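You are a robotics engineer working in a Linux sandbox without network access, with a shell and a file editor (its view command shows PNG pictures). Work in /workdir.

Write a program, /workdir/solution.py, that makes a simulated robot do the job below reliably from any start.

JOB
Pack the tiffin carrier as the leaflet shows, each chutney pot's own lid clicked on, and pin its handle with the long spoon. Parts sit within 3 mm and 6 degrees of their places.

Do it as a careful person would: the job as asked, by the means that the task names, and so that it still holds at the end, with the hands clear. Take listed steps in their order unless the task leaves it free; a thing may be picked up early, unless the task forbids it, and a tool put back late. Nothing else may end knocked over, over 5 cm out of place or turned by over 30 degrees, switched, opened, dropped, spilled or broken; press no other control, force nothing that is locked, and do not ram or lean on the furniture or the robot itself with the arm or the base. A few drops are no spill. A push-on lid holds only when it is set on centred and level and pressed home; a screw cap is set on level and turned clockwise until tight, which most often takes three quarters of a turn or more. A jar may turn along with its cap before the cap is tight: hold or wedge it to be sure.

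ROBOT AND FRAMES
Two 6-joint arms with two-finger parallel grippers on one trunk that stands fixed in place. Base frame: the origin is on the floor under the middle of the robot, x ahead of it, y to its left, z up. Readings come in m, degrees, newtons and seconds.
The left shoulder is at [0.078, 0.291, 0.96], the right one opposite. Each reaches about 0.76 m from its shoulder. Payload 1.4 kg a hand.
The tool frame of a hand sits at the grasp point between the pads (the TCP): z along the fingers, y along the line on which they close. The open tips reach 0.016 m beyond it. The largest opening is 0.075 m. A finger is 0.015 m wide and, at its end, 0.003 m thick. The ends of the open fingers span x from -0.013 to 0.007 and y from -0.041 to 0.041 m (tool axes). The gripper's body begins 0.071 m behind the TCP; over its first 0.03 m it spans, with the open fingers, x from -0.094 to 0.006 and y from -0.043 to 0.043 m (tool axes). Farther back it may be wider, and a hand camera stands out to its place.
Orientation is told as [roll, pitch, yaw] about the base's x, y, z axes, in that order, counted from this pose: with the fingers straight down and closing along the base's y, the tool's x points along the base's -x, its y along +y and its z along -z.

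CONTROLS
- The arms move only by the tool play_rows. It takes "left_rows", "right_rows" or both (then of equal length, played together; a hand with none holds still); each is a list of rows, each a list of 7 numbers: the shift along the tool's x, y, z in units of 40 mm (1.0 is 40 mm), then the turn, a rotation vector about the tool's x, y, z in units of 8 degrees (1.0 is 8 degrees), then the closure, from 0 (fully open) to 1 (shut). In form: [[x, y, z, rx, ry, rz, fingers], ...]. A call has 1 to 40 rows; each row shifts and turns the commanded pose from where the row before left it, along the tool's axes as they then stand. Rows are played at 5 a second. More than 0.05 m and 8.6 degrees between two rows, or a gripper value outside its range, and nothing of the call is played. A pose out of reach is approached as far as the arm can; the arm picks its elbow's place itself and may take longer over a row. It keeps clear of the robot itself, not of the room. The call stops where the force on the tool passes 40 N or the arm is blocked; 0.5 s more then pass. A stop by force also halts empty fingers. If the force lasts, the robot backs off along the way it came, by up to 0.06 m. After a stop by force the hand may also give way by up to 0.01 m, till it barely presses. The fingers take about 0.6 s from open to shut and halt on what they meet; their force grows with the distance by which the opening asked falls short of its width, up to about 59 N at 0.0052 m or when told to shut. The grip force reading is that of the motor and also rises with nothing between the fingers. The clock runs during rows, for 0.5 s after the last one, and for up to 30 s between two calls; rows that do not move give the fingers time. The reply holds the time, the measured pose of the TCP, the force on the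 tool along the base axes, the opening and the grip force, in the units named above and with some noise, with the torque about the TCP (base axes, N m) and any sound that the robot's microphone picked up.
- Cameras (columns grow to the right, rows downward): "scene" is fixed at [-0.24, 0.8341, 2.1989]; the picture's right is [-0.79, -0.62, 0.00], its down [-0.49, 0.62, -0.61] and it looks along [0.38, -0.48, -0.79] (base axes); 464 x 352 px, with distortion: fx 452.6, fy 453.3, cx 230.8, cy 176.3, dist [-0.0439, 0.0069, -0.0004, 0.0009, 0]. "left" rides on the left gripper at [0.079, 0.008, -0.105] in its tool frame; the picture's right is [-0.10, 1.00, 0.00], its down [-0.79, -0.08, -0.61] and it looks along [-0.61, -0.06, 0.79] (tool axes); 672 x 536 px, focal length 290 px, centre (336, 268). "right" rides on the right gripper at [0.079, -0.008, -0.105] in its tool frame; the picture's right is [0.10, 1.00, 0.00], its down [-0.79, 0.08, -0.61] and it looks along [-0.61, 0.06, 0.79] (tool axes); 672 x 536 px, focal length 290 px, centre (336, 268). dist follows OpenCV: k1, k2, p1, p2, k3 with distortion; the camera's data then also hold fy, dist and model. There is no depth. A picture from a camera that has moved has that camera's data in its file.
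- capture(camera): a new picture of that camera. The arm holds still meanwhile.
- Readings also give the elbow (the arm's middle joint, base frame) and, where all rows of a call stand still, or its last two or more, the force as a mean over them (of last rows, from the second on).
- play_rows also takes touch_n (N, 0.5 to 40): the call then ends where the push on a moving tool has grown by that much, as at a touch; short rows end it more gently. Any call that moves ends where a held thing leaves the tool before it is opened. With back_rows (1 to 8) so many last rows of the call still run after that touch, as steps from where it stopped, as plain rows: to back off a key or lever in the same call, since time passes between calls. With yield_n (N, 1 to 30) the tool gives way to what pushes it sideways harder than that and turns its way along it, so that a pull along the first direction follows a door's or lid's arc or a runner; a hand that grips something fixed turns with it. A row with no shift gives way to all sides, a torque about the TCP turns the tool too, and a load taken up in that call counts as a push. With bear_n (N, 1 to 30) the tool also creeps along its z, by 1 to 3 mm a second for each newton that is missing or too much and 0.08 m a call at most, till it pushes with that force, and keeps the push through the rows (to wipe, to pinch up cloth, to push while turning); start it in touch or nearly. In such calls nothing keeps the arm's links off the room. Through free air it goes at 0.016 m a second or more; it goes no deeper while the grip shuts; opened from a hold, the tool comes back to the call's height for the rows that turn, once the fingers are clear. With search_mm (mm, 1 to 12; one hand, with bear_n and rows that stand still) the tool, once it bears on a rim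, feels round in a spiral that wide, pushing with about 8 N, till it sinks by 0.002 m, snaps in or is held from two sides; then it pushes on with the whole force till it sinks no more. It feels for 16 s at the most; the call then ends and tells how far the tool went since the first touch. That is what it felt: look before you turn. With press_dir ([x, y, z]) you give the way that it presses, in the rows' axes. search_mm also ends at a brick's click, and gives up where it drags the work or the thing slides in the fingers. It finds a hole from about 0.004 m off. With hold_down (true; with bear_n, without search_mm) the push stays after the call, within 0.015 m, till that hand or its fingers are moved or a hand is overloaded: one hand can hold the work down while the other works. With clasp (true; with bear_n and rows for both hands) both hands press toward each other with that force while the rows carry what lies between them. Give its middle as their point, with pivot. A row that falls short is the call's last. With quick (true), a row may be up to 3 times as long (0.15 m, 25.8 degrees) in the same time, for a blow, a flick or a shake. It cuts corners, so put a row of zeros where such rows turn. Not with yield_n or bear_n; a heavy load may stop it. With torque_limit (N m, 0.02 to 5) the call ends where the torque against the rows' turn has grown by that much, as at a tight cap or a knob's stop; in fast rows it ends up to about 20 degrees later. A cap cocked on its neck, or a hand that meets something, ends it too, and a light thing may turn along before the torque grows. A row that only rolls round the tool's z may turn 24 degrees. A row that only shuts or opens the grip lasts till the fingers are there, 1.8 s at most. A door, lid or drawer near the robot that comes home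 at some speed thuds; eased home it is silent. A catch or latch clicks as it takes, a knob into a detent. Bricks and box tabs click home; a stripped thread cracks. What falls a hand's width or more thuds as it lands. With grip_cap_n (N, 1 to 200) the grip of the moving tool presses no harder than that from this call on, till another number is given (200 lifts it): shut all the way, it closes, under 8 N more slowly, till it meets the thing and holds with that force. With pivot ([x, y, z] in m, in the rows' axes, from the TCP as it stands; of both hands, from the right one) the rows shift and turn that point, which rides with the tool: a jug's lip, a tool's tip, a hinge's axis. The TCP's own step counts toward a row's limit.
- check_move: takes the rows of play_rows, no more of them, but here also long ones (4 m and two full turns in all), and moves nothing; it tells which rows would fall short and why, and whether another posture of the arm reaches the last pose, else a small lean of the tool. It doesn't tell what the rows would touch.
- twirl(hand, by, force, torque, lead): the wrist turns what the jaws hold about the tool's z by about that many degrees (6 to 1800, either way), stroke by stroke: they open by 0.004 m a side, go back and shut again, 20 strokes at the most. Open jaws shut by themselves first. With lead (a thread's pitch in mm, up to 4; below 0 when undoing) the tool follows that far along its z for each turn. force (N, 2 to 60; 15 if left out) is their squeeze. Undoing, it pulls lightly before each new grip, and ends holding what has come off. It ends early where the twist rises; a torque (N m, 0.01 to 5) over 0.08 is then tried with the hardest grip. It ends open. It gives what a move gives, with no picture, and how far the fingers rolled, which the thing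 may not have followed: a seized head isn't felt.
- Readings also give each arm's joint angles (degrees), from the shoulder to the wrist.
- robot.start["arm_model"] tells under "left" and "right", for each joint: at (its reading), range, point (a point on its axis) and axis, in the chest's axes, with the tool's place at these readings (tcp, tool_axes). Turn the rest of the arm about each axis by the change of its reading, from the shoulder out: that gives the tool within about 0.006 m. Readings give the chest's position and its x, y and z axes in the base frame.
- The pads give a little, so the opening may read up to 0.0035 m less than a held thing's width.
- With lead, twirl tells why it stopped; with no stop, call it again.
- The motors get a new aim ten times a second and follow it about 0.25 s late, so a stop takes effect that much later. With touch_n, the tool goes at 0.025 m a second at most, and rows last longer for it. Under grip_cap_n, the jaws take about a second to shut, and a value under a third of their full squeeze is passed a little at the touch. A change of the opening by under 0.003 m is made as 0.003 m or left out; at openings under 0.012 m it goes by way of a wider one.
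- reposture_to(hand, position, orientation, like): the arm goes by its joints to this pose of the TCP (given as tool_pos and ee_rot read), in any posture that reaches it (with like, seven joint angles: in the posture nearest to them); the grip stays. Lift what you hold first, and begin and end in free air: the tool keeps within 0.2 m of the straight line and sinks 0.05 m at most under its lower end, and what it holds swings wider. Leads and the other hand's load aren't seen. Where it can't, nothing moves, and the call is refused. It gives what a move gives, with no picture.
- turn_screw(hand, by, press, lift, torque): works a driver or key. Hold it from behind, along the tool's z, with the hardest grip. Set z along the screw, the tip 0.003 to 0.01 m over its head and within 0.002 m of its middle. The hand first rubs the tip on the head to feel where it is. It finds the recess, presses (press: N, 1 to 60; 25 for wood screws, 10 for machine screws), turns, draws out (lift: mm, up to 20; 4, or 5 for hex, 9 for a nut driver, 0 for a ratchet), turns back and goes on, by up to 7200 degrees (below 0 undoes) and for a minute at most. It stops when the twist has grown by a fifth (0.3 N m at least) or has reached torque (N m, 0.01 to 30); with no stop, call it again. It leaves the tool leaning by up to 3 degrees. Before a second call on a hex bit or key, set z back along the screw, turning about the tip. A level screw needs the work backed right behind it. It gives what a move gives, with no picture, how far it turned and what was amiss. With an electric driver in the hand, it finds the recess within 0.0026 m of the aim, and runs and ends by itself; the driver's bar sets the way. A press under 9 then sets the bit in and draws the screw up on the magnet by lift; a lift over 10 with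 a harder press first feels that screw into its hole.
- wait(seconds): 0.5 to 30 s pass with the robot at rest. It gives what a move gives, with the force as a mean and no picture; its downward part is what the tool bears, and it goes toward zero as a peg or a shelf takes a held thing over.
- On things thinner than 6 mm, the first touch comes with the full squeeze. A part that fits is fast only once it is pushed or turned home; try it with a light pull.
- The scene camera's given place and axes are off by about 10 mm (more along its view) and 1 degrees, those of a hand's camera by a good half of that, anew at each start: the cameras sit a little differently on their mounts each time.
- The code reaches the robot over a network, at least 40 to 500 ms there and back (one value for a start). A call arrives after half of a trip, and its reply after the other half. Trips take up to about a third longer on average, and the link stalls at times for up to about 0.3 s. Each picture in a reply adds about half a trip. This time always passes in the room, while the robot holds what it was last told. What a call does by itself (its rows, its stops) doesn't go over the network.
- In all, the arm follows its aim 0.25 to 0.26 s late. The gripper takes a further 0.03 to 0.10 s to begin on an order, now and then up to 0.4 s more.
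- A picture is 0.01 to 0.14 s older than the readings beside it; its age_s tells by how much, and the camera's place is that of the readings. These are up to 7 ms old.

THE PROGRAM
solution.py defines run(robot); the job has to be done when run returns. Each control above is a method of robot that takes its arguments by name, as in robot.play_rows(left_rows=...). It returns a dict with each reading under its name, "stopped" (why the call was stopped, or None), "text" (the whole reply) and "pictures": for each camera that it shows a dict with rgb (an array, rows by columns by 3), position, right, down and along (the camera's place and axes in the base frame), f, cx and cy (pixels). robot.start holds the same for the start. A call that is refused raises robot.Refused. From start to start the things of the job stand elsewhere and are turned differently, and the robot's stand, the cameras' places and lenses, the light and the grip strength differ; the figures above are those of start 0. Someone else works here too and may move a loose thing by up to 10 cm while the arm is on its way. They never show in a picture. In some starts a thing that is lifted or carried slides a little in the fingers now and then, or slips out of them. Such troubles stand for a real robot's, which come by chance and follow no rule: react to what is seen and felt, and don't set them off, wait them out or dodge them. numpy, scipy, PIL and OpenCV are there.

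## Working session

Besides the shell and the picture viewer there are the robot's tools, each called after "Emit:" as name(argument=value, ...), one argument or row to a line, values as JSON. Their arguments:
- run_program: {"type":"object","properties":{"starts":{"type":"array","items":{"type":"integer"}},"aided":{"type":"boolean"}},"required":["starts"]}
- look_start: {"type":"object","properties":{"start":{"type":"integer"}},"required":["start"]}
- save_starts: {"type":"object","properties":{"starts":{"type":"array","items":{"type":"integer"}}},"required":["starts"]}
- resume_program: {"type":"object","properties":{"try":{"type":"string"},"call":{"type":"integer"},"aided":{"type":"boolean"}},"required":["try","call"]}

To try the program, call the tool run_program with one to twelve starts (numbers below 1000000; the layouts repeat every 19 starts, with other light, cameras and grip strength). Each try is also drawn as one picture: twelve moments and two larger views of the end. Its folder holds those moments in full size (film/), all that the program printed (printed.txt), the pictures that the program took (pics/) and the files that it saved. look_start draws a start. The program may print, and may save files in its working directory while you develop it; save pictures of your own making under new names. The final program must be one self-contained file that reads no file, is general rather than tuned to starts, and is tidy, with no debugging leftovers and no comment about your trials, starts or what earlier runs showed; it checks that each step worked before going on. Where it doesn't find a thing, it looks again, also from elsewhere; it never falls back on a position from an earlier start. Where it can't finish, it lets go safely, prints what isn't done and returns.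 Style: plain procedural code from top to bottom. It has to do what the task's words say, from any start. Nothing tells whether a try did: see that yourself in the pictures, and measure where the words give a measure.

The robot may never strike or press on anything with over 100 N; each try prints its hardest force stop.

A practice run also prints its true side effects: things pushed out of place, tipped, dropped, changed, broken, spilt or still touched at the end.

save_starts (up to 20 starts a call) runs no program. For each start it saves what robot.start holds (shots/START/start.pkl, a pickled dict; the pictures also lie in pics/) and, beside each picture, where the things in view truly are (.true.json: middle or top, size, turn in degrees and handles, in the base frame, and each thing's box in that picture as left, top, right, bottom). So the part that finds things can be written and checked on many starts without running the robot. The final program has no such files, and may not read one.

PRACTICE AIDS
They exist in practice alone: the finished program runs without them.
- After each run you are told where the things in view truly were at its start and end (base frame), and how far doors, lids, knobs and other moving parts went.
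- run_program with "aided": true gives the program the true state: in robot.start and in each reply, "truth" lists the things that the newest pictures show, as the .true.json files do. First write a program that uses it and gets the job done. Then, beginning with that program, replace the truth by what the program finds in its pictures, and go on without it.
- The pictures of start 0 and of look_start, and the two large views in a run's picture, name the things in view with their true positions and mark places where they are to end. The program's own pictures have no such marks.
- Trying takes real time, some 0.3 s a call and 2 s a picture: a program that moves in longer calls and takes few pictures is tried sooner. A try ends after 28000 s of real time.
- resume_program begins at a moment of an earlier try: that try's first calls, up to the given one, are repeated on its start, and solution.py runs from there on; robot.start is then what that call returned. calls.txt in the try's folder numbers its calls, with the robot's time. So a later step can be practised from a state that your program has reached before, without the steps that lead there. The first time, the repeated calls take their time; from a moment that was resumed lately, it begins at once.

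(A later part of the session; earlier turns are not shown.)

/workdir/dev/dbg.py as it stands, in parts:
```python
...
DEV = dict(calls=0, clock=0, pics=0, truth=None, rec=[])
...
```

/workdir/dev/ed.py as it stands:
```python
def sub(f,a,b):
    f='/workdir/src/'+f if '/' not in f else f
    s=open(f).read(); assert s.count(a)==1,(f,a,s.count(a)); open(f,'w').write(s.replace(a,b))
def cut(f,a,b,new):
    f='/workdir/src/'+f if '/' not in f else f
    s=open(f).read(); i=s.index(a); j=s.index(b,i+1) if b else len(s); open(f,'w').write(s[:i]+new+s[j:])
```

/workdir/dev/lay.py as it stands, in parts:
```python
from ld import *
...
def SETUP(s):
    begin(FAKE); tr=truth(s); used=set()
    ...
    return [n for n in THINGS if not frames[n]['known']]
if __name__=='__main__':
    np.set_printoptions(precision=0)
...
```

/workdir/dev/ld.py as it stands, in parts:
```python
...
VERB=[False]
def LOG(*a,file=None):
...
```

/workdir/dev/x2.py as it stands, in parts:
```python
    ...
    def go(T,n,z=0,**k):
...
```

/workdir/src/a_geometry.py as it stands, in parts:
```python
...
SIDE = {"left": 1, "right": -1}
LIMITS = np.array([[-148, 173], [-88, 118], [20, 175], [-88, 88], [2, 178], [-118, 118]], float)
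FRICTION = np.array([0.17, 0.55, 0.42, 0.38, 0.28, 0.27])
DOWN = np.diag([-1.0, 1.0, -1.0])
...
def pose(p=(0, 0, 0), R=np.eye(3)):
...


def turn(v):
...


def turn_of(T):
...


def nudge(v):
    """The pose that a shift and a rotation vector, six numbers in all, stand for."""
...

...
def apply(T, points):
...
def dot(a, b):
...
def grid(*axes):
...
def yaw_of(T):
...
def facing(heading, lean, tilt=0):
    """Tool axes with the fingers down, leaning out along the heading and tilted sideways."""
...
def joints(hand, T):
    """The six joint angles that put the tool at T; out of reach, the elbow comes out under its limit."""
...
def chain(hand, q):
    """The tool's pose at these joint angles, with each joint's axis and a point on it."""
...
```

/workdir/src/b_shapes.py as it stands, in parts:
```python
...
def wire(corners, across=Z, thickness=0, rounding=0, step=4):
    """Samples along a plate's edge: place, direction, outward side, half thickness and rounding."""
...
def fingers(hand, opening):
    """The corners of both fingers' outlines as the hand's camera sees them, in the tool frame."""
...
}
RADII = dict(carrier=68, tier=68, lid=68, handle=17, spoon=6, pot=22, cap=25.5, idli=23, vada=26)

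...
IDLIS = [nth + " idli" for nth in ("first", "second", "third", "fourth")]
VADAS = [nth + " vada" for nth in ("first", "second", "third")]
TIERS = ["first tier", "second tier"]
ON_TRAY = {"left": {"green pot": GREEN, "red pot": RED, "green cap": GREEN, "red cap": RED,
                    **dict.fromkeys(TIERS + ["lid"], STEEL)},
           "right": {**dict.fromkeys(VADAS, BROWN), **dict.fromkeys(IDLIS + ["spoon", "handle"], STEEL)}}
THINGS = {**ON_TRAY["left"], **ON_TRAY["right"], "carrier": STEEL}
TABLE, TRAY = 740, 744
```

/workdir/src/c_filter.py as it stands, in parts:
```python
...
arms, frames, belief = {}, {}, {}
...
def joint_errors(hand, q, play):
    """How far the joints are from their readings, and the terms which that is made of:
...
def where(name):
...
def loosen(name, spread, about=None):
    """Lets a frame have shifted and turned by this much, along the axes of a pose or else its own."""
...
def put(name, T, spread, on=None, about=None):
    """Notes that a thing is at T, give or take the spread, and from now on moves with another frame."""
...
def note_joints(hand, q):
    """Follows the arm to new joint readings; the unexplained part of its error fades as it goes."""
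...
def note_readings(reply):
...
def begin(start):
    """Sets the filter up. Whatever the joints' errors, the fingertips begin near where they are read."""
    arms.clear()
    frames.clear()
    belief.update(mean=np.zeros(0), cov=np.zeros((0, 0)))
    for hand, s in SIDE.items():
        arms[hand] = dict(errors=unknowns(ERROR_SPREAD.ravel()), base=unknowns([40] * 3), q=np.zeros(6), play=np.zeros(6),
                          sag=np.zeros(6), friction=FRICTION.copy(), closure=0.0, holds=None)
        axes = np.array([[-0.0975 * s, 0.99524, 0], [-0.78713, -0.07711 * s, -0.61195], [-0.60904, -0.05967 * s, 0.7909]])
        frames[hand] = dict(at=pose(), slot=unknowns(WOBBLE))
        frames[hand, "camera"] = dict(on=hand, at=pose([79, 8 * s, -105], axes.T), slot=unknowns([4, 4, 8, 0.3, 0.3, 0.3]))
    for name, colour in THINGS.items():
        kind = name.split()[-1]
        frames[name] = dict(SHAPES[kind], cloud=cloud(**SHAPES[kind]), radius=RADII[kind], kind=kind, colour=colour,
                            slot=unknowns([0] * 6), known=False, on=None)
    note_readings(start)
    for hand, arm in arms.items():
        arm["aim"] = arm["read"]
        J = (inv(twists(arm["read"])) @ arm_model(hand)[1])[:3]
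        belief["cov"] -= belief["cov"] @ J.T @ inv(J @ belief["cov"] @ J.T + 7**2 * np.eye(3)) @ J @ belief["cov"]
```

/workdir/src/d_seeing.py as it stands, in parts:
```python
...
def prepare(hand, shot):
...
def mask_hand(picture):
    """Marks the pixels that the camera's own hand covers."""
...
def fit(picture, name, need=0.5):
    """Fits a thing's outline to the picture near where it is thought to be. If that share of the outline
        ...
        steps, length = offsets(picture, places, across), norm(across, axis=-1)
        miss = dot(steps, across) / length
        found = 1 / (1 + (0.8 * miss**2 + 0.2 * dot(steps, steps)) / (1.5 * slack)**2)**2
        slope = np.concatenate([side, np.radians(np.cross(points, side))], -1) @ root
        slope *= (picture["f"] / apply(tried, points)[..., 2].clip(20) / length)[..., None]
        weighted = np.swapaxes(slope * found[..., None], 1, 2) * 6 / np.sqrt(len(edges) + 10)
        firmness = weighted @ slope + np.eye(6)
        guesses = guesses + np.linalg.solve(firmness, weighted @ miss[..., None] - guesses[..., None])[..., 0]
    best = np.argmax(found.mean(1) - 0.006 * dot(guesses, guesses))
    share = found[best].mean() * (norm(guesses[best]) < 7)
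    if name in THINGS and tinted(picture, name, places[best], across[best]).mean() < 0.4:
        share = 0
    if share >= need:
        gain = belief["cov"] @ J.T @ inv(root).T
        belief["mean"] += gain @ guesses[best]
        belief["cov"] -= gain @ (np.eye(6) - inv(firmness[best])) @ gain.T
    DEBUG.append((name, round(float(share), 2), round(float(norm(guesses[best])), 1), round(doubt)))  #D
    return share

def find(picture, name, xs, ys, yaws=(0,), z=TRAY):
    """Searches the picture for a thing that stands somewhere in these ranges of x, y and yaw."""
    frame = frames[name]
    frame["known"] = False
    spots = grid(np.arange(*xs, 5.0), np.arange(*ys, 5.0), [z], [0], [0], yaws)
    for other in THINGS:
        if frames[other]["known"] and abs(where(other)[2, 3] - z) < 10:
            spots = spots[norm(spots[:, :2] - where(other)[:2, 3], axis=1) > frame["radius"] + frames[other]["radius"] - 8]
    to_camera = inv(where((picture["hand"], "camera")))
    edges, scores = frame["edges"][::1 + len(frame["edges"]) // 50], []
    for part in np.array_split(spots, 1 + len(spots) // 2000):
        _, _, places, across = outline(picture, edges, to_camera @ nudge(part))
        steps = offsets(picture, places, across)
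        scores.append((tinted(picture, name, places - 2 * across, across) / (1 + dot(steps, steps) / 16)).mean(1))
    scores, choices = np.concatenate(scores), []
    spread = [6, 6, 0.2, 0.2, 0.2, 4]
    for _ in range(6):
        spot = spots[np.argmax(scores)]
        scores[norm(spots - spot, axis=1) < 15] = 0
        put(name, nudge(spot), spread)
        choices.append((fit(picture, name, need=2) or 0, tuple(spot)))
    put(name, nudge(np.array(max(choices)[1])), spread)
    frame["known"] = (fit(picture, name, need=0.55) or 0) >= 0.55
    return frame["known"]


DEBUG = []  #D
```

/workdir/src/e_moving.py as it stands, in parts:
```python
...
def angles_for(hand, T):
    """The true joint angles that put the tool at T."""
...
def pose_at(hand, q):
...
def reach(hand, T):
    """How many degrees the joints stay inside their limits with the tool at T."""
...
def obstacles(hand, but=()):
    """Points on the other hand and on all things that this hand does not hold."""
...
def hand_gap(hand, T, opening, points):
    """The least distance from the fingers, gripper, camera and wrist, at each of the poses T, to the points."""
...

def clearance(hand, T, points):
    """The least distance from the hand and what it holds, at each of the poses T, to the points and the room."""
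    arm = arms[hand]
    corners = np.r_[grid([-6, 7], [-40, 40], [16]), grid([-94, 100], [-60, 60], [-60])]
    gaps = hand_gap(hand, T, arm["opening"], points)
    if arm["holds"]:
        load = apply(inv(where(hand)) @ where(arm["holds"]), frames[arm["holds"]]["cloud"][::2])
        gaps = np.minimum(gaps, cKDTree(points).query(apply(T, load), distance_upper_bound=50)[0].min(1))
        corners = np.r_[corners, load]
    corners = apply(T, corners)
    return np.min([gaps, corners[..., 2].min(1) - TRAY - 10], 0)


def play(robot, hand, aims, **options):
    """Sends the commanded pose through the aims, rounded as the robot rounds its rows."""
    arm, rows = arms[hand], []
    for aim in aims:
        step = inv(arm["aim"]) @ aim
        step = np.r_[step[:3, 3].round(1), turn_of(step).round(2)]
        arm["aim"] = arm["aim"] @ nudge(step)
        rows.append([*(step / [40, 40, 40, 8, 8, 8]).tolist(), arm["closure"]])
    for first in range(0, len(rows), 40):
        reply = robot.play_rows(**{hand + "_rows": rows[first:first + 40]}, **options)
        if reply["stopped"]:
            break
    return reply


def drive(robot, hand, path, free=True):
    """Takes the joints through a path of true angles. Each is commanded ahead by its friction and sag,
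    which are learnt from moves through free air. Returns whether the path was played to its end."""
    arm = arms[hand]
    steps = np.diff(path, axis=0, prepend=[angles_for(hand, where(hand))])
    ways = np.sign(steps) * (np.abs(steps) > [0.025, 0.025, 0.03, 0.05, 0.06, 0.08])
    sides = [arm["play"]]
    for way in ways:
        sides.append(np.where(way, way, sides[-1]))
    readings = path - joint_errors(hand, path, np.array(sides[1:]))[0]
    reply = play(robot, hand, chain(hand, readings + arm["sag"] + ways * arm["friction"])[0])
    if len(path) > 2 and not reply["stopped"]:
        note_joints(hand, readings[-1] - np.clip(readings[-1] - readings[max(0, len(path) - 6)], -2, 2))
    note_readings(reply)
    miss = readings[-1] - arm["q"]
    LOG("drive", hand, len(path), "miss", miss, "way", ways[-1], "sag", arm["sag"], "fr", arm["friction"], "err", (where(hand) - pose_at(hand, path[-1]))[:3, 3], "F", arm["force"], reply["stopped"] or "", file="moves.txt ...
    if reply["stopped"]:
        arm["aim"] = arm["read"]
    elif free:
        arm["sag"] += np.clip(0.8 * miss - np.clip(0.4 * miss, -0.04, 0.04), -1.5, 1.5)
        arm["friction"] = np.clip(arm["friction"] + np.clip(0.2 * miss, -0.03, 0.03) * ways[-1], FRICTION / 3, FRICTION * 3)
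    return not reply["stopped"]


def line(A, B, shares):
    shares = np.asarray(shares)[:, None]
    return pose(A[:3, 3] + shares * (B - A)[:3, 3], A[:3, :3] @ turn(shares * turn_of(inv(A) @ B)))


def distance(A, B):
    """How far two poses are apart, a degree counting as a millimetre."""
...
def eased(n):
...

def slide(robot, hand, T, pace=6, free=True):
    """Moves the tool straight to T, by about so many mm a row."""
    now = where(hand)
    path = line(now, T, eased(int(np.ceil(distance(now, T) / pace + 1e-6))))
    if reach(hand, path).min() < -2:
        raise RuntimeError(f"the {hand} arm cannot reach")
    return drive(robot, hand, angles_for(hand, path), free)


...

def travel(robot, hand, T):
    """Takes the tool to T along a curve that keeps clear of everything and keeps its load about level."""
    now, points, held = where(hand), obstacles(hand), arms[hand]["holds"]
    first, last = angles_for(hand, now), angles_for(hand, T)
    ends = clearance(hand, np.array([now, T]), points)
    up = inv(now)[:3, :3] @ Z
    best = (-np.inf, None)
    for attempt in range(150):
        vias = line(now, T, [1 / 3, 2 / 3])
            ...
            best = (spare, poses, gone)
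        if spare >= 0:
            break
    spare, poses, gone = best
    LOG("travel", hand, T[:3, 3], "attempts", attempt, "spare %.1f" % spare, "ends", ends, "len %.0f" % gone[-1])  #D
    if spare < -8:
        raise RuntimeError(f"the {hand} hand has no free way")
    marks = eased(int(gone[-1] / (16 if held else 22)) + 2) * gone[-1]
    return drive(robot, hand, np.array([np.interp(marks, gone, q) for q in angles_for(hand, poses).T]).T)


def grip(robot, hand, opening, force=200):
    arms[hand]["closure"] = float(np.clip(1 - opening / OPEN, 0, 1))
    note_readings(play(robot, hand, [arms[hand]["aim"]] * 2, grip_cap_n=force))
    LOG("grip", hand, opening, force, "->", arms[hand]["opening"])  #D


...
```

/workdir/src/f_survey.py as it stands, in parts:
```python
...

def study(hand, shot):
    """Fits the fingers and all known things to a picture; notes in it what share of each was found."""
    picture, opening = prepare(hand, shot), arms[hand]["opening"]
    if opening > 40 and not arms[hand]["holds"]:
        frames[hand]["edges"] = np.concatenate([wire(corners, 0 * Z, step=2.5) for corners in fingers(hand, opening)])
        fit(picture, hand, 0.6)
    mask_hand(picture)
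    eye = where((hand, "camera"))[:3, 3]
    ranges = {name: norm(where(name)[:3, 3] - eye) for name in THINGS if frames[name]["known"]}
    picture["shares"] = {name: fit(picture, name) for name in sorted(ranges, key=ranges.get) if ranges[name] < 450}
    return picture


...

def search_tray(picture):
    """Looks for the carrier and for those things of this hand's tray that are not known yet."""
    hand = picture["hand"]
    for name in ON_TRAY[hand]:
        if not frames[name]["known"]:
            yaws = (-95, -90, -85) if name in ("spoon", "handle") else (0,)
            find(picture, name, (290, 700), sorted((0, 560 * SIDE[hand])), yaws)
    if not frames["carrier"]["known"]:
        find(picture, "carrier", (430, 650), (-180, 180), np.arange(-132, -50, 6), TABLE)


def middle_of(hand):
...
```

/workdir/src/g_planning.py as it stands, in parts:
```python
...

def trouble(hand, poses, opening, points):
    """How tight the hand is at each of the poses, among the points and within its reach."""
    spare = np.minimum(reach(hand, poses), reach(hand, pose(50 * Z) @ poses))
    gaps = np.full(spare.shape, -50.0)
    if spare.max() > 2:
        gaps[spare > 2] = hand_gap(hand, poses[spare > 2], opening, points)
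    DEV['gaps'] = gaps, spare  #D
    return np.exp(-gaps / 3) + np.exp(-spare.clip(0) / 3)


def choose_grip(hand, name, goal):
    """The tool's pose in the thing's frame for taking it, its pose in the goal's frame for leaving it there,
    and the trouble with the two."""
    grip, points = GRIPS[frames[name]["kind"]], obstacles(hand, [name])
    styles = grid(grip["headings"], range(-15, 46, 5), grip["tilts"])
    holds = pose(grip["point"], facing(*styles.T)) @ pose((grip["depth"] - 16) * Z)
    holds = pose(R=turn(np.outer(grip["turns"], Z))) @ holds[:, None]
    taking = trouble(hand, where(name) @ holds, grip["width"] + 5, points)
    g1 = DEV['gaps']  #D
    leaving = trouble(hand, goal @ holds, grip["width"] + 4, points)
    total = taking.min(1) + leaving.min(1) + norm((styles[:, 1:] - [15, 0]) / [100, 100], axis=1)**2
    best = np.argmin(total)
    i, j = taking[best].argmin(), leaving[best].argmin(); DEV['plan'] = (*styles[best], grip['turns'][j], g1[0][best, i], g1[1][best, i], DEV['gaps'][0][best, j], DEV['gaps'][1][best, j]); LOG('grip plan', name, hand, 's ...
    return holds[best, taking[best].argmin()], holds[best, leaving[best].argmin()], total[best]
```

```bash
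cd /workdir/dev; cat > t4.py <<'EOF'
from lay import *
import time
SEQ=[(IDLIS[0],'right',(26.2,26.2,3.3)),(IDLIS[1],'right',(-26.2,26.2,3.3)),(IDLIS[2],'right',(-26.2,-26.2,3.3)),(IDLIS[3],'right',(26.2,-26.2,3.3)),
(TIERS[0],'left',(0,0,42)),('red pot','left',(0,30,45.3)),('green pot','left',(0,-30,45.3)),('red cap','left',(0,30,66)),('green cap','left',(0,-30,66)),(TIERS[1],'left',(0,0,84)),
(VADAS[0],'right',(0,33,87.3)),(VADAS[1],'right',(-28.6,-16.5,87.3)),(VADAS[2],'right',(28.6,-16.5,87.3)),('lid','left',(0,0,125)),('handle','right',(0,0,134)),('spoon','right',(18.3,0,148))]
def seq(s,dx,dy,yaw,verbose=True):
    SETUP(s); C=nudge(np.r_[middle_of('right')[0]-90+dx,(middle_of('right')+middle_of('left'))[1]/2+15+dy,740,0,0,yaw])
    choose_grip('left','carrier',C); out=[DEV['plan']]; put('carrier',C,[0]*6)
    for n,h,p in SEQ:
        choose_grip(h,n,C@pose(p)); out.append(DEV['plan']); put(n,C@pose(p),[0]*6)
    if verbose:
        for n,o in zip(['carrier']+[q[0] for q in SEQ],out): print('%-12s'%n,np.round(o,1))
    return np.array(out)
if __name__=='__main__':
    t=time.time(); seq(0,0,0,-90); print(time.time()-t)
EOF
python3 t4.py
```

```text
carrier      [90.  30.   0.   0.  50.  23.7 50.  47.1]
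first idli   [  0.    5.    0.  210.   28.3  39.7   0.8  30. ]
second idli  [  0.   45.    0.  140.   24.7  33.8  -1.8  59.4]
third idli   [  0.  -10.    0.   60.   28.   31.    2.7  22.9]
fourth idli  [  0.    5.    0.  150.   38.3  38.4  -0.   38.3]
first tier   [  0.   15.    0.  350.   50.   50.2  20.4  36.4]
red pot      [ 0.  25.   0.  90.  25.  54.1  8.4 44.6]
green pot    [ 0.   5.   0.  90.  26.1 19.  10.6 24.5]
red cap      [ 0.  25.   0.  80.  15.6 14.5  5.4 46.7]
green cap    [ 0.  25.   0.  90.  14.7 20.2  5.4 46.5]
second tier  [ 0.  15.   0.  10.  50.  32.8 20.4 30.3]
first vada   [ 0.  40.   0.  90.  32.9 54.7  5.2 61. ]
second vada  [  0.   40.    0.  210.   37.7  50.2   5.2  23.5]
third vada   [  0.    5.    0.  155.   36.5  21.7   3.   20.9]
lid          [ 0.  15.   0.  50.  50.  57.3 26.8 21.6]
handle       [  0.   15.  -15.  180.   50.   17.9  23.9  26.7]
spoon        [180.   15.    0.    0.   50.    9.5   7.7  18.1]
2.72151780128479
```

```bash
cd /workdir/dev; cat > t5.py <<'EOF'
from lay import *
SETUP(0); C=nudge(np.r_[404,0,740,0,0,-90]); put('carrier',C,[0]*6)
for n in THINGS: frames[n]['known']=n=='carrier'
st=grid(np.arange(0,360,4),range(-20,46,5),range(-20,21,5))
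for n,p in zip(IDLIS,[(-1,1),(1,1),(-1,-1),(1,-1)]):
    pts=obstacles('right',[n]); print(n,p)
    for h in (2,5,9):
        T=C@pose([26*p[0],26*p[1],3.3+9.6+h],facing(*st.T))@pose(-12*Z)
        ok=(reach('right',T)>5)&(reach('right',pose(80*Z)@T)>5); g=np.full(len(T),-9.); g[ok]=hand_gap('right',T[ok],49.5,pts)
        out=[]
        for mt in (0,5,10,15,20):
            i=np.argmax(np.where(abs(st[:,2])<=mt,g,-9)); out.append('%.1f %s'%(g[i],st[i]))
        print(' h',h,*out,sep=' | ')
    put(n,C@pose([26.2*p[0],26.2*p[1],3.3]),[0]*6)
EOF
time python3 t5.py
```

```text
first idli (-1, 1)
 h | 2 | -1.2 [176  35   0] | 4.3 [112  45   5] | 5.4 [104  45  10] | 5.4 [104  45  10] | 5.4 [104  45  10]
 h | 5 | -0.9 [176  35   0] | 4.2 [108  45   5] | 6.2 [108  45  10] | 6.2 [104  45  15] | 6.2 [104  45  15]
 h | 9 | -0.9 [176  35   0] | 4.4 [112  45   5] | 6.9 [116  45  10] | 6.9 [116  45  10] | 6.9 [116  45  10]
second idli (1, 1)
 h | 2 | 0.7 [204   5   0] | 2.7 [208   5  -5] | 2.7 [208   5  -5] | 2.7 [208   5  -5] | 2.7 [208   5  -5]
 h | 5 | 1.3 [208   5   0] | 3.1 [208   5  -5] | 3.1 [208   5  -5] | 3.1 [208   5  -5] | 3.1 [208   5  -5]
 h | 9 | 2.9 [208   5   0] | 3.4 [204   5  -5] | 3.4 [204   5  -5] | 3.4 [204   5  -5] | 3.4 [204   5  -5]
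third idli (-1, -1)
 h | 2 | 3.7 [ 60 -10   0] | 5.4 [ 64 -10   5] | 5.4 [ 64 -10   5] | 5.4 [ 64 -10   5] | 5.4 [ 64 -10   5]
 h | 5 | 4.8 [ 60 -15   0] | 6.8 [ 60 -10   5] | 7.0 [ 68 -10  10] | 7.0 [ 68 -10  10] | 7.0 [ 68 -10  10]
 h | 9 | 7.0 [ 56 -15   0] | 7.7 [ 60 -15   5] | 7.7 [ 60 -15   5] | 7.7 [ 60 -15   5] | 7.7 [ 60 -15   5]
fourth idli (1, -1)
 h | 2 | 0.4 [128   0   0] | 0.6 [120  15  -5] | 0.6 [120  15  -5] | 0.6 [120  15  -5] | 0.6 [120  15  -5]
 h | 5 | 1.4 [128  -5   0] | 1.4 [128  -5   0] | 1.4 [128  -5   0] | 1.4 [128  -5   0] | 1.4 [128  -5   0]
 h | 9 | 2.7 [152   5   0] | 2.7 [152   5   0] | 2.7 [152   5   0] | 2.7 [152   5   0] | 2.7 [152   5   0]
real	0m5.901s
user	0m5.303s
sys	0m0.159s
```

```bash
cd /workdir/dev; cat > t5.py <<'EOF'
from lay import *
st=grid(np.arange(0,360,4),range(-15,46,5),range(-8,9,4))
PL=[(-1,1),(1,1),(-1,-1),(1,-1)]
for yaw in (-130,-120,-110,-100,-90,-80,-70,-60,-49):
  SETUP(0); C=nudge(np.r_[404,0,740,0,0,yaw]); put('carrier',C,[0]*6); out=[]
  for k,(n,p) in enumerate(zip(IDLIS,PL)):
    for alone in (1,0):
        for m in THINGS: frames[m]['known']=m=='carrier'
        if not alone:
            for m,pp in zip(IDLIS,PL): put(m,C@pose([26.2*pp[0],26.2*pp[1],3.3]),[0]*6)
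        pts=obstacles('right',[n])
        T=C@pose([26*p[0],26*p[1],3.3+9.6+4],facing(*st.T))@pose(-12*Z)
        ok=(reach('right',T)>5)&(reach('right',pose(80*Z)@T)>5); g=np.full(len(T),-9.); g[ok]=hand_gap('right',T[ok],49.5,pts)
        i=np.argmax(g); out.append('| %4.1f'%g[i] if alone else '%4.1f %-14s'%(g[i],st[i]))
  print(yaw,*out)
EOF
time python3 t5.py
```

```text
-130 |  6.3  2.8 [132  30   8]  |  4.7  1.1 [216   5  -4]  |  6.6  2.8 [228  30  -8]  |  4.8  2.0 [128 -10   4] 
-120 |  6.3  2.8 [132  30   8]  |  4.7  1.1 [216   5  -4]  |  6.6  2.8 [228  30  -8]  |  5.2  2.0 [128 -10   4] 
-110 |  6.3  2.8 [132  30   8]  |  3.0  1.3 [56 20 -8]     |  6.6  2.8 [228  30  -8]  |  4.5  2.0 [128 -10   4] 
-100 |  6.3  2.8 [132  30   8]  |  4.1  1.9 [52 25 -8]     |  6.6  2.8 [228  30  -8]  |  5.0  2.0 [128 -10   4] 
-90 |  6.3  2.8 [132  30   8]  |  4.1  1.9 [52 25 -8]     |  6.6  2.8 [228  30  -8]  |  5.8  1.4 [128  -5   0] 
-80 |  6.3  2.8 [132  30   8]  |  4.7  2.8 [48 30 -8]     |  6.6  2.8 [228  30  -8]  |  5.8  1.4 [128  -5   0] 
-70 |  6.3  2.8 [132  30   8]  |  6.3  2.8 [48 30 -8]     |  6.6  2.0 [ 52 -10  -4]  |  5.8  1.4 [128  -5   0] 
-60 |  6.3  2.8 [132  30   8]  |  6.3  2.8 [48 30 -8]     |  6.6  1.4 [52 -5  0]     |  6.5  1.4 [128  -5   0] 
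-49 |  6.3  2.8 [132  30   8]  |  6.3  2.8 [48 30 -8]     |  6.6  1.4 [52 -5  0]     |  6.6  1.4 [128  -5   0] 
real	0m19.672s
user	0m18.961s
sys	0m0.452s
```

```bash
cd /workdir/dev; cat > t6.py <<'EOF'
from ld import *
T=pose([420,0,780],facing(30,20)); q=joints('right',T); _,ax,pt=chain('right',q); J=np.r_[np.radians(np.cross(ax,T[:3,3]-pt)).T,ax.T]; Ji=inv(J)
F=np.array([.17,.42,.22,.22,.22,.2]); N=4000
def sim(delta,k,g,ke):
    r=np.random.default_rng(0); f=F*np.exp(r.normal(size=(N,6))*.3); sag=r.normal(size=(N,6))*[.03,.1,.1,.1,.05,.03]; est=0*sag
    x=r.choice([-1,1],(N,6))*r.uniform(0,3,(N,6)); done=np.zeros(N,bool); out=[];rms=[]
    for i in range(6):
        e=-x; c=est+k*F*np.clip(e/delta,-1,1) if i else est+F*np.clip(e/delta,-1,1)
        c=c+sag+(r.normal(size=(N,6))*[.6,.6,.6,.13,.13,.13])@Ji.T
        x=np.clip(x,c-f,c+f); x+=0.1*(c-x); est-=g*x; p=x@J.T
        done|=norm(p[:,:3]/[.8,.8,1.5],axis=1)<1; out.append(done.mean()); rms.append(norm(p[:,:2],axis=1).mean())
    return np.array(out),np.array(rms)
R=[]
for d in (.03,.1,.2,.4):
    for k in (0,.5,1):
        for g in (0,.15,.3,.6):
            o,r=sim(d,k,g,0); R.append((o.mean(),d,k,g,o,r))
R.sort(key=lambda a:-a[0])
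for r in R[:6]+R[-2:]: print(*r[1:])
EOF
python3 t6.py
```

```text
0.1 0.5 0.6 [0.17 0.43 0.66 0.79 0.87 0.92] [1.27 1.01 0.9  0.89 0.88 0.87]
0.2 1 0.3 [0.17 0.44 0.64 0.78 0.87 0.92] [1.27 0.99 0.91 0.87 0.84 0.84]
0.1 0.5 0.3 [0.17 0.42 0.63 0.78 0.87 0.93] [1.27 1.   0.89 0.84 0.78 0.76]
0.2 1 0.15 [0.17 0.44 0.64 0.77 0.86 0.92] [1.27 0.98 0.91 0.86 0.82 0.81]
0.03 0.5 0.3 [0.16 0.41 0.62 0.78 0.87 0.93] [1.28 1.   0.9  0.84 0.8  0.78]
0.2 0.5 0.6 [0.17 0.41 0.64 0.78 0.86 0.91] [1.27 1.02 0.92 0.9  0.89 0.88]
0.1 0 0 [0.17 0.28 0.37 0.44 0.51 0.57] [1.27 1.19 1.17 1.15 1.1  1.09]
0.03 0 0 [0.16 0.27 0.36 0.44 0.51 0.57] [1.28 1.19 1.17 1.15 1.1  1.09]
```

```bash
cd /workdir/dev; python3 - <<'EOF'
from ed import *
sub('a_geometry.py','FRICTION = np.array([0.17, 0.55, 0.42, 0.38, 0.28, 0.27])','FRICTION = np.array([0.17, 0.42, 0.22, 0.22, 0.22, 0.2])\nSTIFFNESS = np.array([1400, 1400, 1400, 175, 175, 175])')
sub('c_filter.py','sag=np.zeros(6), friction=FRICTION.copy(), closure=0.0, holds=None)','sag=np.zeros(6), closure=0.0, holds=None, bears=0)')
sub('b_shapes.py','RADII = dict(carrier=68, tier=68, lid=68, handle=17, spoon=6, pot=22, cap=25.5, idli=23, vada=26)',
 '''SIZES = dict(carrier=(68, 6, 173), tier=(68, 0, 46), lid=(68, 0, 27), handle=(17, 64, 66), spoon=(8, 102, 15),  # radius, half length, height
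             pot=(22, 0, 26), cap=(25.5, 0, 10), idli=(23, 0, 20), vada=(26, 0, 21))''')
sub('c_filter.py','radius=RADII[kind]','size=SIZES[kind]')
sub('d_seeing.py','frame["radius"] + frames[other]["radius"] - 8','frame["size"][0] + frames[other]["size"][0] - 8')
sub('d_seeing.py','''    best = np.argmax(found.mean(1) - 0.006 * dot(guesses, guesses))
    share = found[best].mean() * (norm(guesses[best]) < 7)
''','''    shares = found.mean(1) - 0.005 * dot(guesses, guesses)
    best = np.argmax(shares)
    share = shares[best] * (norm(guesses[best]) < 7)
''')
cut('e_moving.py','def clearance','def play','''def clearance(hand, T, points):
    """The least distance from the hand and what it holds, at each of the poses T, to the points and the trays."""
    arm = arms[hand]
    corners = np.r_[grid([-6, 7], [-40, 40], [16]), grid([-94], [-60, 60], [-50]), [[100, 0, -105]]]
    gaps = hand_gap(hand, T, arm["opening"], points)
    if arm["holds"]:
        load, (radius, length, height) = inv(where(hand)) @ where(arm["holds"]), frames[arm["holds"]]["size"]
        x, y, z = np.moveaxis(apply(inv(T @ load), points), -1, 0)
        gaps = np.minimum(gaps, np.max([np.hypot((np.abs(x) - length).clip(0), y) - radius, -z, z - height - 40], 0).min(1))
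        corners = np.r_[corners, apply(load, grid([-radius - length, radius + length], [-radius, radius], [0]))]
    return np.minimum(gaps, apply(T, corners)[..., 2].min(1) - TRAY - 10)


''')
cut('e_moving.py','def drive','def line','''def drive(robot, hand, path, free=True):
    """Takes the joints through a path of true angles. Each is commanded ahead by its friction, by what the
    hand bears and by the rest of its sag, which is learnt from moves that end in free air."""
    arm = arms[hand]
    ways, sides = [np.zeros(6)], [arm["play"]]
    for step in np.diff(path, axis=0, prepend=[angles_for(hand, where(hand))]):
        ways.append(np.clip(ways[-1] + step / 0.2, -1, 1))
        sides.append(np.clip(sides[-1] + step / 0.1, -1, 1))
    readings = path - joint_errors(hand, path, np.array(sides[1:]))[0]
    T, axes, points = chain(hand, path)
    levers = np.cross(axes, (T @ inv(where(hand)) @ where(arm["holds"] or hand))[:, None, :3, 3] - points)[..., 2]
    ahead = arm["sag"] + np.array(ways[1:]) * FRICTION + levers * arm["bears"] / STIFFNESS
    reply = play(robot, hand, chain(hand, readings + ahead)[0])
    if len(path) > 2 and not reply["stopped"]:
        note_joints(hand, readings[-1] - np.clip(readings[-1] - readings[max(0, len(path) - 6)], -2, 2))
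    note_readings(reply)
    LOG("drive", hand, len(path), "miss", readings[-1] - arm["q"], "way", ways[-1].round(1), "sag", arm["sag"], "ld", (levers[-1] * arm["bears"] / STIFFNESS)[1:5], "err", (where(hand) - pose_at(hand, path[-1]))[:3, 3].round(1), "F", arm["force"], "op %.1f" % arm["opening"], reply["stopped"] or "", file="moves.txt")  #D
    if reply["stopped"]:
        arm["aim"] = arm["read"]
        raise RuntimeError(reply["stopped"])
    if free:
        miss = readings[-1] - arm["q"]
        arm["sag"] = np.clip(arm["sag"] + 0.6 * miss - 0.35 * miss.clip(-0.4, 0.4), -2, 2)
    return reply


''')
cut('e_moving.py','def slide','def travel','''def follow(robot, hand, way, free=True):
    """Takes the tool through these poses, one to a row."""
    if reach(hand, way).min() < -2:
        raise RuntimeError(f"the {hand} arm cannot reach")
    return drive(robot, hand, angles_for(hand, way), free)


def slide(robot, hand, T, pace=4, free=True):
    """Moves the tool straight to T, by about so many mm a row."""
    now = where(hand)
    return follow(robot, hand, line(now, T, eased(int(distance(now, T) / pace) + 1)), free)


def settle(robot, hand, T, slack=(0.8, 0.8, 1.4), marks=((0, 0, 10),)):
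    """Corrects the tool in free air till these points of it are within the slack of their places at T."""
    for attempt in range(12):
        miss = norm((apply(where(hand), marks) - apply(T, marks)) / slack, axis=1).max()
        if miss < 0.9 + 0.08 * attempt and norm(turn_of(inv(T) @ where(hand))) < 1:
            break
        slide(robot, hand, T, 3)
    LOG("settle", hand, attempt, (apply(where(hand), marks) - apply(T, marks)).ravel(), turn_of(where(hand) @ inv(T)))  #D


''')
sub('e_moving.py','''    return drive(robot, hand, np.array([np.interp''','''    drive(robot, hand, np.array([np.interp''')
sub('e_moving.py','''    note_readings(play(robot, hand, [arms[hand]["aim"]] * 2, grip_cap_n=force))
    LOG("grip", hand, opening, force, "->", arms[hand]["opening"])  #D''','''    note_readings(play(robot, hand, [arms[hand]["aim"]] * 3, grip_cap_n=force))
    LOG("grip", hand, "%.1f" % opening, force, "-> %.1f" % arms[hand]["opening"], DEV['rec'][-1][2][hand + '_finger_force'])  #D''')
cut('f_survey.py','def study','def search_tray','''def track(picture, name):
    """Fits a thing that may have slid in the fingers or been pushed; it counts as moved where that fits clearly better."""
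    unmoved, cov = fit(picture, name, need=2), belief["cov"].copy()
    if unmoved is None:
        return None
    if frames[name]["on"] in SIDE:
        loosen(name, [4, 1, 4, 3, 8, 4], where(frames[name]["on"]) @ pose(10 * Z))
    else:
        loosen(name, [5, 5, 0, 0, 0, 4])
    if fit(picture, name, need=2) < max(unmoved + 0.05, 0.5):
        belief["cov"] = cov
    else: LOG("  MOVED", name, unmoved)  #D
    del DEBUG[-2:]  #D
    return fit(picture, name)


def study(hand, shot, watched=()):
    """Fits the fingers and all known things to a picture; notes in it what share of each was found."""
    picture, opening = prepare(hand, shot), arms[hand]["opening"]
    if opening > 40 and not arms[hand]["holds"]:
        frames[hand]["edges"] = np.concatenate([wire(corners, 0 * Z, step=2.5) for corners in fingers(hand, opening)])
        fit(picture, hand, 0.6)
    mask_hand(picture)
    eye = where((hand, "camera"))[:3, 3]
    ranges = {name: norm(where(name)[:3, 3] - eye) for name in THINGS if frames[name]["known"]}
    picture["shares"] = {name: (track if name in watched else fit)(picture, name)
                         for name in sorted(ranges, key=lambda name: (name != "carrier", ranges[name])) if ranges[name] < 450}
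    return picture


def look(robot, hand, *watched):
    return study(hand, robot.capture(camera=hand)["pictures"][hand], watched)


''')
sub('f_survey.py','key=lambda name: (name != "carrier", ranges[name]))','key=lambda name: 0 if name == "carrier" and watched else ranges[name])')
cut('g_planning.py','def choose_grip',None,'''def choose_grip(hand, name):
    """The tool's pose in the thing's frame for taking it, and the thing's pose in its goal's frame for letting go.
    Food may be let go a little high and tilted, which makes room for the fingers."""
    grip, points = GRIPS[frames[name]["kind"]], obstacles(hand, [name])
    styles, turns = grid(grip["headings"], range(-10, 41, 5), grip["tilts"]), pose(R=turn(np.outer(grip["turns"], Z)))
    holds = pose(grip["point"], facing(*styles.T)) @ pose((grip["depth"] - 16) * Z + np.outer(styles[:, 1] / 20, X))
    drops = nudge(grid([0], [0], [4], [0, -7, 7], [0], [0])) if name in IDLIS + VADAS else pose(grip["drop"] * Z)[None]
    releases = (turns[:, None] @ drops).reshape(-1, 4, 4)
    taking = trouble(hand, where(name) @ turns @ holds[:, None], grip["width"] + 4, points)
    g1 = DEV['gaps']  #D
    leaving = trouble(hand, goal_of(name) @ releases @ holds[:, None], grip["width"] + 4, points) + 8 * (1 - releases[:, 2, 2])
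    best = np.argmin(taking.min(1) + leaving.min(1) + norm((styles[:, 1:] - [15, 0]) / 100, axis=1)**2)
    if max(taking[best].min(), leaving[best].min()) > 3:
        raise RuntimeError(f"the {hand} hand has no grip on the {name}")
    i, j = taking[best].argmin(), leaving[best].argmin(); DEV['plan'] = (*styles[best], yaw_of(releases[j]), np.degrees(releases[j][2, 1]), g1[0][best, i], g1[1][best, i], DEV['gaps'][0][best, j], DEV['gaps'][1][best, j]); LOG('grip plan', name, hand, 'style/turn,tilt/gap,spare x2', np.round(DEV['plan'], 1))  #D
    taken = turns[taking[best].argmin()]
    return taken @ holds[best], releases[leaving[best].argmin()] @ inv(taken)


def way_out(hand, T):
    """Steps up from T, each to the side where there is more room, till the hand is in the open."""
    steps, way, points = grid([0, -1.5, 1.5], [0, -1.5, 1.5], [5], [0], [0], [0, -1.2, 1.2]), [T], obstacles(hand)
    points = points[norm(points - T[:3, 3], axis=1) < 300]
    while len(way) < 40:
        options = pose(way[-1][:3, 3] + steps[:, :3], turn(steps[:, 3:]) @ way[-1][:3, :3])
        gaps = clearance(hand, options, points)
        best = np.argmax(np.minimum(gaps, len(way) - 1) + 0.3 * np.minimum(reach(hand, options), 3) - 0.5 * norm(steps, axis=1))
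        way.append(options[best])
        if len(way) > 7 and gaps[best] > 14:
            break
    LOG("way", len(way), (way[-1] - T)[:3, 3], turn_of(way[-1] @ inv(T))[2].round(), clearance(hand, np.array(way), points).round().astype(int))  #D
    return np.array(way)


''')
cut('g_planning.py','ROUND =','def trouble','''PITCH, FLOOR = 42, 3.3
PLACES = {  # the leaflet's steps in their order: what a thing goes on, and where
    IDLIS[0]: ("carrier", (26.2, -26.2, FLOOR)),
    IDLIS[1]: ("carrier", (-26.2, -26.2, FLOOR)),
    IDLIS[2]: ("carrier", (26.2, 26.2, FLOOR)),
    IDLIS[3]: ("carrier", (-26.2, 26.2, FLOOR)),
    TIERS[0]: ("carrier", (0, 0, PITCH)),
    "red pot": ("carrier", (0, 30, PITCH + FLOOR)),
    "green pot": ("carrier", (0, -30, PITCH + FLOOR)),
    "red cap": ("red pot", (0, 0, 20)),
    "green cap": ("green pot", (0, 0, 20)),
    TIERS[1]: ("carrier", (0, 0, 2 * PITCH)),
    VADAS[0]: ("carrier", (28.6, -16.5, 2 * PITCH + FLOOR)),
    VADAS[1]: ("carrier", (-28.6, -16.5, 2 * PITCH + FLOOR)),
    VADAS[2]: ("carrier", (0, 33, 2 * PITCH + FLOOR)),
    "lid": ("carrier", (0, 0, 125)),
    "handle": ("carrier", (0, 0, 134)),
    "spoon": ("carrier", (18.3, 0, 148)),
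}
ROUND = np.arange(0, 360, 4)
USUAL = dict(headings=[0], tilts=[0], turns=ROUND, force=200, drop=1.5)
GRIPS = {  # the pads touch at "point" and their tips reach past it by "depth"; "turns" leave the thing alike
    "carrier": dict(USUAL, point=(-71.6, 0, 140), depth=16, width=3, weight=2.3, headings=[90], turns=[0]),
    "tier": dict(USUAL, point=(0, -66, 38), depth=9, width=3, weight=1.3, headings=[0, 180]),
    "lid": dict(USUAL, point=(0, 0, 20), depth=7, width=19.4, weight=1),
    "handle": dict(USUAL, point=(0, 0, 57.4), depth=10, width=14, weight=1, tilts=range(-40, 41, 5), turns=[0, 180]),
    "spoon": dict(USUAL, point=(87.3, 0, 12), depth=7, width=31, weight=0.4, headings=[180], turns=[0], drop=0),
    "pot": dict(USUAL, point=(0, 0, 21), depth=7, width=44, weight=0.4, force=12),
    "cap": dict(USUAL, point=(0, 0, 6), depth=2, width=50.6, weight=0, force=8),
    "idli": dict(USUAL, point=(0, 0, 9.6), depth=5, width=46, weight=0.2, force=4),
    "vada": dict(USUAL, point=(0, 0, 10), depth=5, width=52, weight=0.2, force=4),
}


def goal_of(name):
    if name == "carrier":
        return frames[name]["goal"]
    base, offset = PLACES[name]
    return where(base) @ pose(offset)


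''')
EOF
cat > t4.py <<'EOF'
from lay import *
import time
def seq(s,dx,dy,yaw,ways=False):
    SETUP(s); gap=(middle_of('right')+middle_of('left'))[1]/2+15; C=nudge(np.r_[middle_of('right')[0]-90+dx,np.clip(dy,gap-30,gap+30),740,0,0,yaw]); frames['carrier']['goal']=C; out=[]
    for n in ['carrier',*PLACES]:
        h='right' if n in ON_TRAY['right'] else 'left'
        try: hold,rel=choose_grip(h,n); out.append(DEV['plan'])
        except RuntimeError: out.append([-9]*9)
        if ways and n in IDLIS+VADAS+['red pot','green pot','red cap','green cap']:
            arms[h].update(opening=GRIPS[frames[n]['kind']]['width'],holds=n); put(n,where(h)@inv(hold),[0]*6,h); way_out(h,goal_of(n)@rel@hold)
            arms[h].update(opening=arms[h]['opening']+4,holds=None); put(n,goal_of(n),[0]*6);  way_out(h,goal_of(n)@rel@hold)
        put(n,goal_of(n),[0]*6)
    return np.array(out)
if __name__=='__main__':
    VERB[0]=True; t=time.time(); seq(0,0,0,-80,True); print(time.time()-t); VERB[0]=False
    np.set_printoptions(precision=0)
    for s in (15,16,18,12):
        for yaw in (-90,-80,-70):
            o=seq(s,0,0,yaw); print(s,yaw,'gap',o[:,7].clip(-9,9).round(1).tolist(),'spare',np.minimum(o[:,6],o[:,8]).astype(int))
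EOF
python3 t4.py
```

```text
grip plan carrier left style/turn,tilt/gap,spare x2 [90.  30.   0.   0.   0.  50.  24.9 50.  42.8]
grip plan first idli right style/turn,tilt/gap,spare x2 [  0.   -5.    0.  116.   -7.   25.   30.4   5.5  17.6]
way 18 [10.5 12.  85. ] -6.0 [-10  -5   0   5   5   5   6   7   8   8   9  10  11  11  12  13  14  15]
way 20 [12.  13.5 95. ] -10.0 [-8 -3  2  6  6  6  6  7  7  7  8  9 10 10 10 11 12 13 14 16]
grip plan second idli right style/turn,tilt/gap,spare x2 [ 0.   5.   0.  24.  -7.  30.5 35.3  3.6 17.5]
way 17 [-4.5  3.  80. ] -10.0 [-10  -5   0   5   5   5   5   5   5   7   8   9  10  11  12  13  14]
way 17 [-9.   1.5 80. ] -11.0 [-8 -3  2  5  5  6  5  6  8  8  9 10 11 12 13 13 15]
grip plan third idli right style/turn,tilt/gap,spare x2 [ 0.  30.   0.  64.  -7.  24.9 49.6  3.9 43.9]
way 16 [-1.5  6.  75. ] 4.0 [-11  -6  -1   4   5   5   6   6   7   8  10  11  11  13  13  14]
way 18 [ 7.5  6.  85. ] 5.0 [-11  -6  -1   3   5   6   6   7   7   9  10  10  11  12  12  14  14  15]
grip plan fourth idli right style/turn,tilt/gap,spare x2 [  0.   30.    0.  132.    7.   37.9  54.3   1.9  67.7]
way 16 [ 7.5 -1.5 75. ] -4.0 [-11  -6  -1   4   5   5   6   7   7   7   8  10  10  11  13  14]
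way 17 [12.  0. 80.] -10.0 [-11  -6  -1   3   3   4   5   6   7   8   8   9  10  11  12  13  14]
grip plan first tier left style/turn,tilt/gap,spare x2 [ 180.    15.     0.  -160.     0.    50.    56.3   21.2   29.9]
grip plan red pot left style/turn,tilt/gap,spare x2 [ 0.  25.   0.  88.   0.  25.5 55.1  8.8 42.3]
way 12 [ 0.  0. 55.] -0.0 [ 3  8 12 13 13 13 13 13 13 13 13 15]
way 8 [ 0.  0. 35.] -0.0 [ 2  2  2  3  6  9 13 16]
grip plan green pot left style/turn,tilt/gap,spare x2 [ 0.   0.   0.  96.   0.  24.9 20.7 11.2 19.5]
way 12 [ 0.  0. 55.] -0.0 [ 3  8 12 13 13 13 13 13 13 13 13 15]
way 8 [ 0.  0. 35.] -0.0 [ 2  2  2  5 10 13 14 14]
grip plan red cap left style/turn,tilt/gap,spare x2 [ 0.  25.   0.  80.   0.  17.2 15.3  5.4 44.4]
way 11 [ 0.  0. 50.] -0.0 [-4  1  5  9  9  9 10 13 13 13 14]
way 13 [ 0.  0. 60.] -0.0 [ 1  1  2  7 10 10 11 11 11 12 12 13 16]
grip plan green cap left style/turn,tilt/gap,spare x2 [  0.   25.    0.  -60.    0.   15.6  20.1   5.   14.7]
way 10 [ 0.  0. 45.] 0.0 [-4  1  5  6  6  7  9 11 13 15]
way 10 [ 0.  0. 45.] 0.0 [ 1  1  2  6  6  7  9 11 13 15]
grip plan second tier left style/turn,tilt/gap,spare x2 [ 0.  15.   0.   8.   0.  50.  32.9 21.2 30.8]
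grip plan first vada right style/turn,tilt/gap,spare x2 [  0.    5.    0.  156.    0.   35.5  23.7   4.3  18.9]
way 12 [ 0.  3. 55.] -0.0 [ 4  6  6  6  6  6  6  7  7  8 12 17]
way 11 [ 0.  0. 50.] -0.0 [ 4  4  4  7  7  8  8  9 10 11 15]
grip plan second vada right style/turn,tilt/gap,spare x2 [   0.    35.     0.  -156.     0.    37.1   47.7    5.4   18.6]
way 12 [ 0.  -4.5 55. ] -0.0 [ 4  6  6  6  6  6  6  7  8  9 12 17]
way 10 [ 0.  0. 45.] -0.0 [ 4  4  4  4  7  9 10 11 14 16]
grip plan third vada right style/turn,tilt/gap,spare x2 [ 0.  30.   0.  92.   0.  50.  57.9  5.3 50.1]
way 12 [-3.  0. 55.] -0.0 [ 4  6  6  6  6  6  6  7  7  9 12 17]
way 10 [ 0.  0. 45.] -0.0 [ 4  4  4  4  7 10 11 12 13 17]
grip plan lid left style/turn,tilt/gap,spare x2 [ 0.  15.   0.  40.   0.  50.  57.4 27.8 22.1]
grip plan handle right style/turn,tilt/gap,spare x2 [  0.   15.  -15.  180.    0.   50.   17.8  25.3  26. ]
grip plan spoon right style/turn,tilt/gap,spare x2 [180.   15.    0.    0.    0.   50.    9.4   8.3  12.7]
5.050057649612427
15 -90 gap [9.0, 5.5, 3.6, 3.1, 1.9, 9.0, 8.8, 9.0, 5.4, 5.3, 9.0, 5.7, 5.4, 5.3, 9.0, 9.0, 4.4] spare [21 32 12 42 45 27 40 16 21 20 29 23 35 55 19 21 11]
15 -80 gap [9.0, 5.5, 3.6, 4.5, 1.9, 9.0, 8.8, 9.0, 5.4, 5.3, 9.0, 5.7, 5.4, 5.3, 9.0, 9.0, 4.4] spare [21 33 22 33 45 31 35 17 21 20 29 22 26 58 19 21 11]
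15 -70 gap [9.0, 5.5, 3.6, 4.8, 1.9, 9.0, 9.0, 9.0, 5.4, 5.3, 9.0, 5.7, 5.4, 5.3, 9.0, 9.0, 4.4] spare [21 35 32 28 45 34 17 18 21 20 29 20 15 59 19 21 11]
16 -90 gap [9.0, 5.5, 3.6, 3.5, 1.9, 9.0, 8.8, 9.0, 5.4, 4.8, 9.0, 5.7, 5.4, 5.3, 9.0, 9.0, 8.3] spare [18 20 12 40 54 35 37 27 26 16 28 14 28 49 18 16  8]
16 -80 gap [9.0, 5.5, 3.6, 4.5, 1.9, 9.0, 8.8, 9.0, 5.4, 5.0, 9.0, 5.7, 5.4, 5.3, 9.0, 9.0, 8.3] spare [18 22 21 44 54 27 37 26 26 13 28 12 19 52 18 16  8]
16 -70 gap [9.0, 5.5, 3.6, 4.8, 1.9, 9.0, 8.8, 9.0, 5.4, 5.3, 9.0, 4.3, 5.4, 5.3, 9.0, 9.0, 8.3] spare [18 23 22 39 54 30 33 16 26 13 28 20  9 55 18 16  7]
18 -90 gap [9.0, 3.6, 1.9, 3.1, 1.9, 9.0, 8.8, 9.0, 5.4, 4.8, 9.0, 2.9, 5.4, 5.3, 9.0, 9.0, 9.0] spare [21 19 25  7 49 32 54 18 18 16 22  6 24 34 28 14 25]
18 -80 gap [9.0, 3.6, 1.9, 3.9, 1.9, 9.0, 8.8, 9.0, 5.4, 4.8, 9.0, 2.9, 5.4, 5.3, 9.0, 9.0, 9.0] spare [21 22 13 27 49 35 51 18 18 16 22  6 13 39 28 14 16]
18 -70 gap [9.0, 4.2, 0.9, 4.8, 1.9, 9.0, 8.8, 9.0, 5.4, 5.0, 9.0, 2.9, 4.1, 5.3, 9.0, 9.0, 9.0] spare [21 12 21 40 49 38 47 18 18 16 22  6 12 43 28 14  8]
12 -90 gap [9.0, 4.2, 3.6, 3.1, 1.9, 9.0, 8.8, 9.0, 5.4, 4.8, 9.0, 4.3, 5.4, 5.3, 9.0, 9.0, 9.0] spare [27 18  7 21 49 29 50 18 31 12 23 14 27 41 25 17 18]
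12 -80 gap [9.0, 5.5, 3.6, 3.9, 1.9, 9.0, 8.8, 9.0, 5.4, 5.0, 9.0, 4.3, 5.4, 5.3, 9.0, 9.0, 9.0] spare [27  8 10 36 49 33 47 18 31 12 23 13 17 45 25 17 17]
12 -70 gap [9.0, 5.5, 3.6, 4.8, 1.9, 9.0, 8.8, 9.0, 5.4, 5.3, 9.0, 4.3, 5.4, 5.3, 9.0, 9.0, 9.0] spare [27 11 12 37 49 36 42 18 31 12 23 13  6 48 25 17  7]
```

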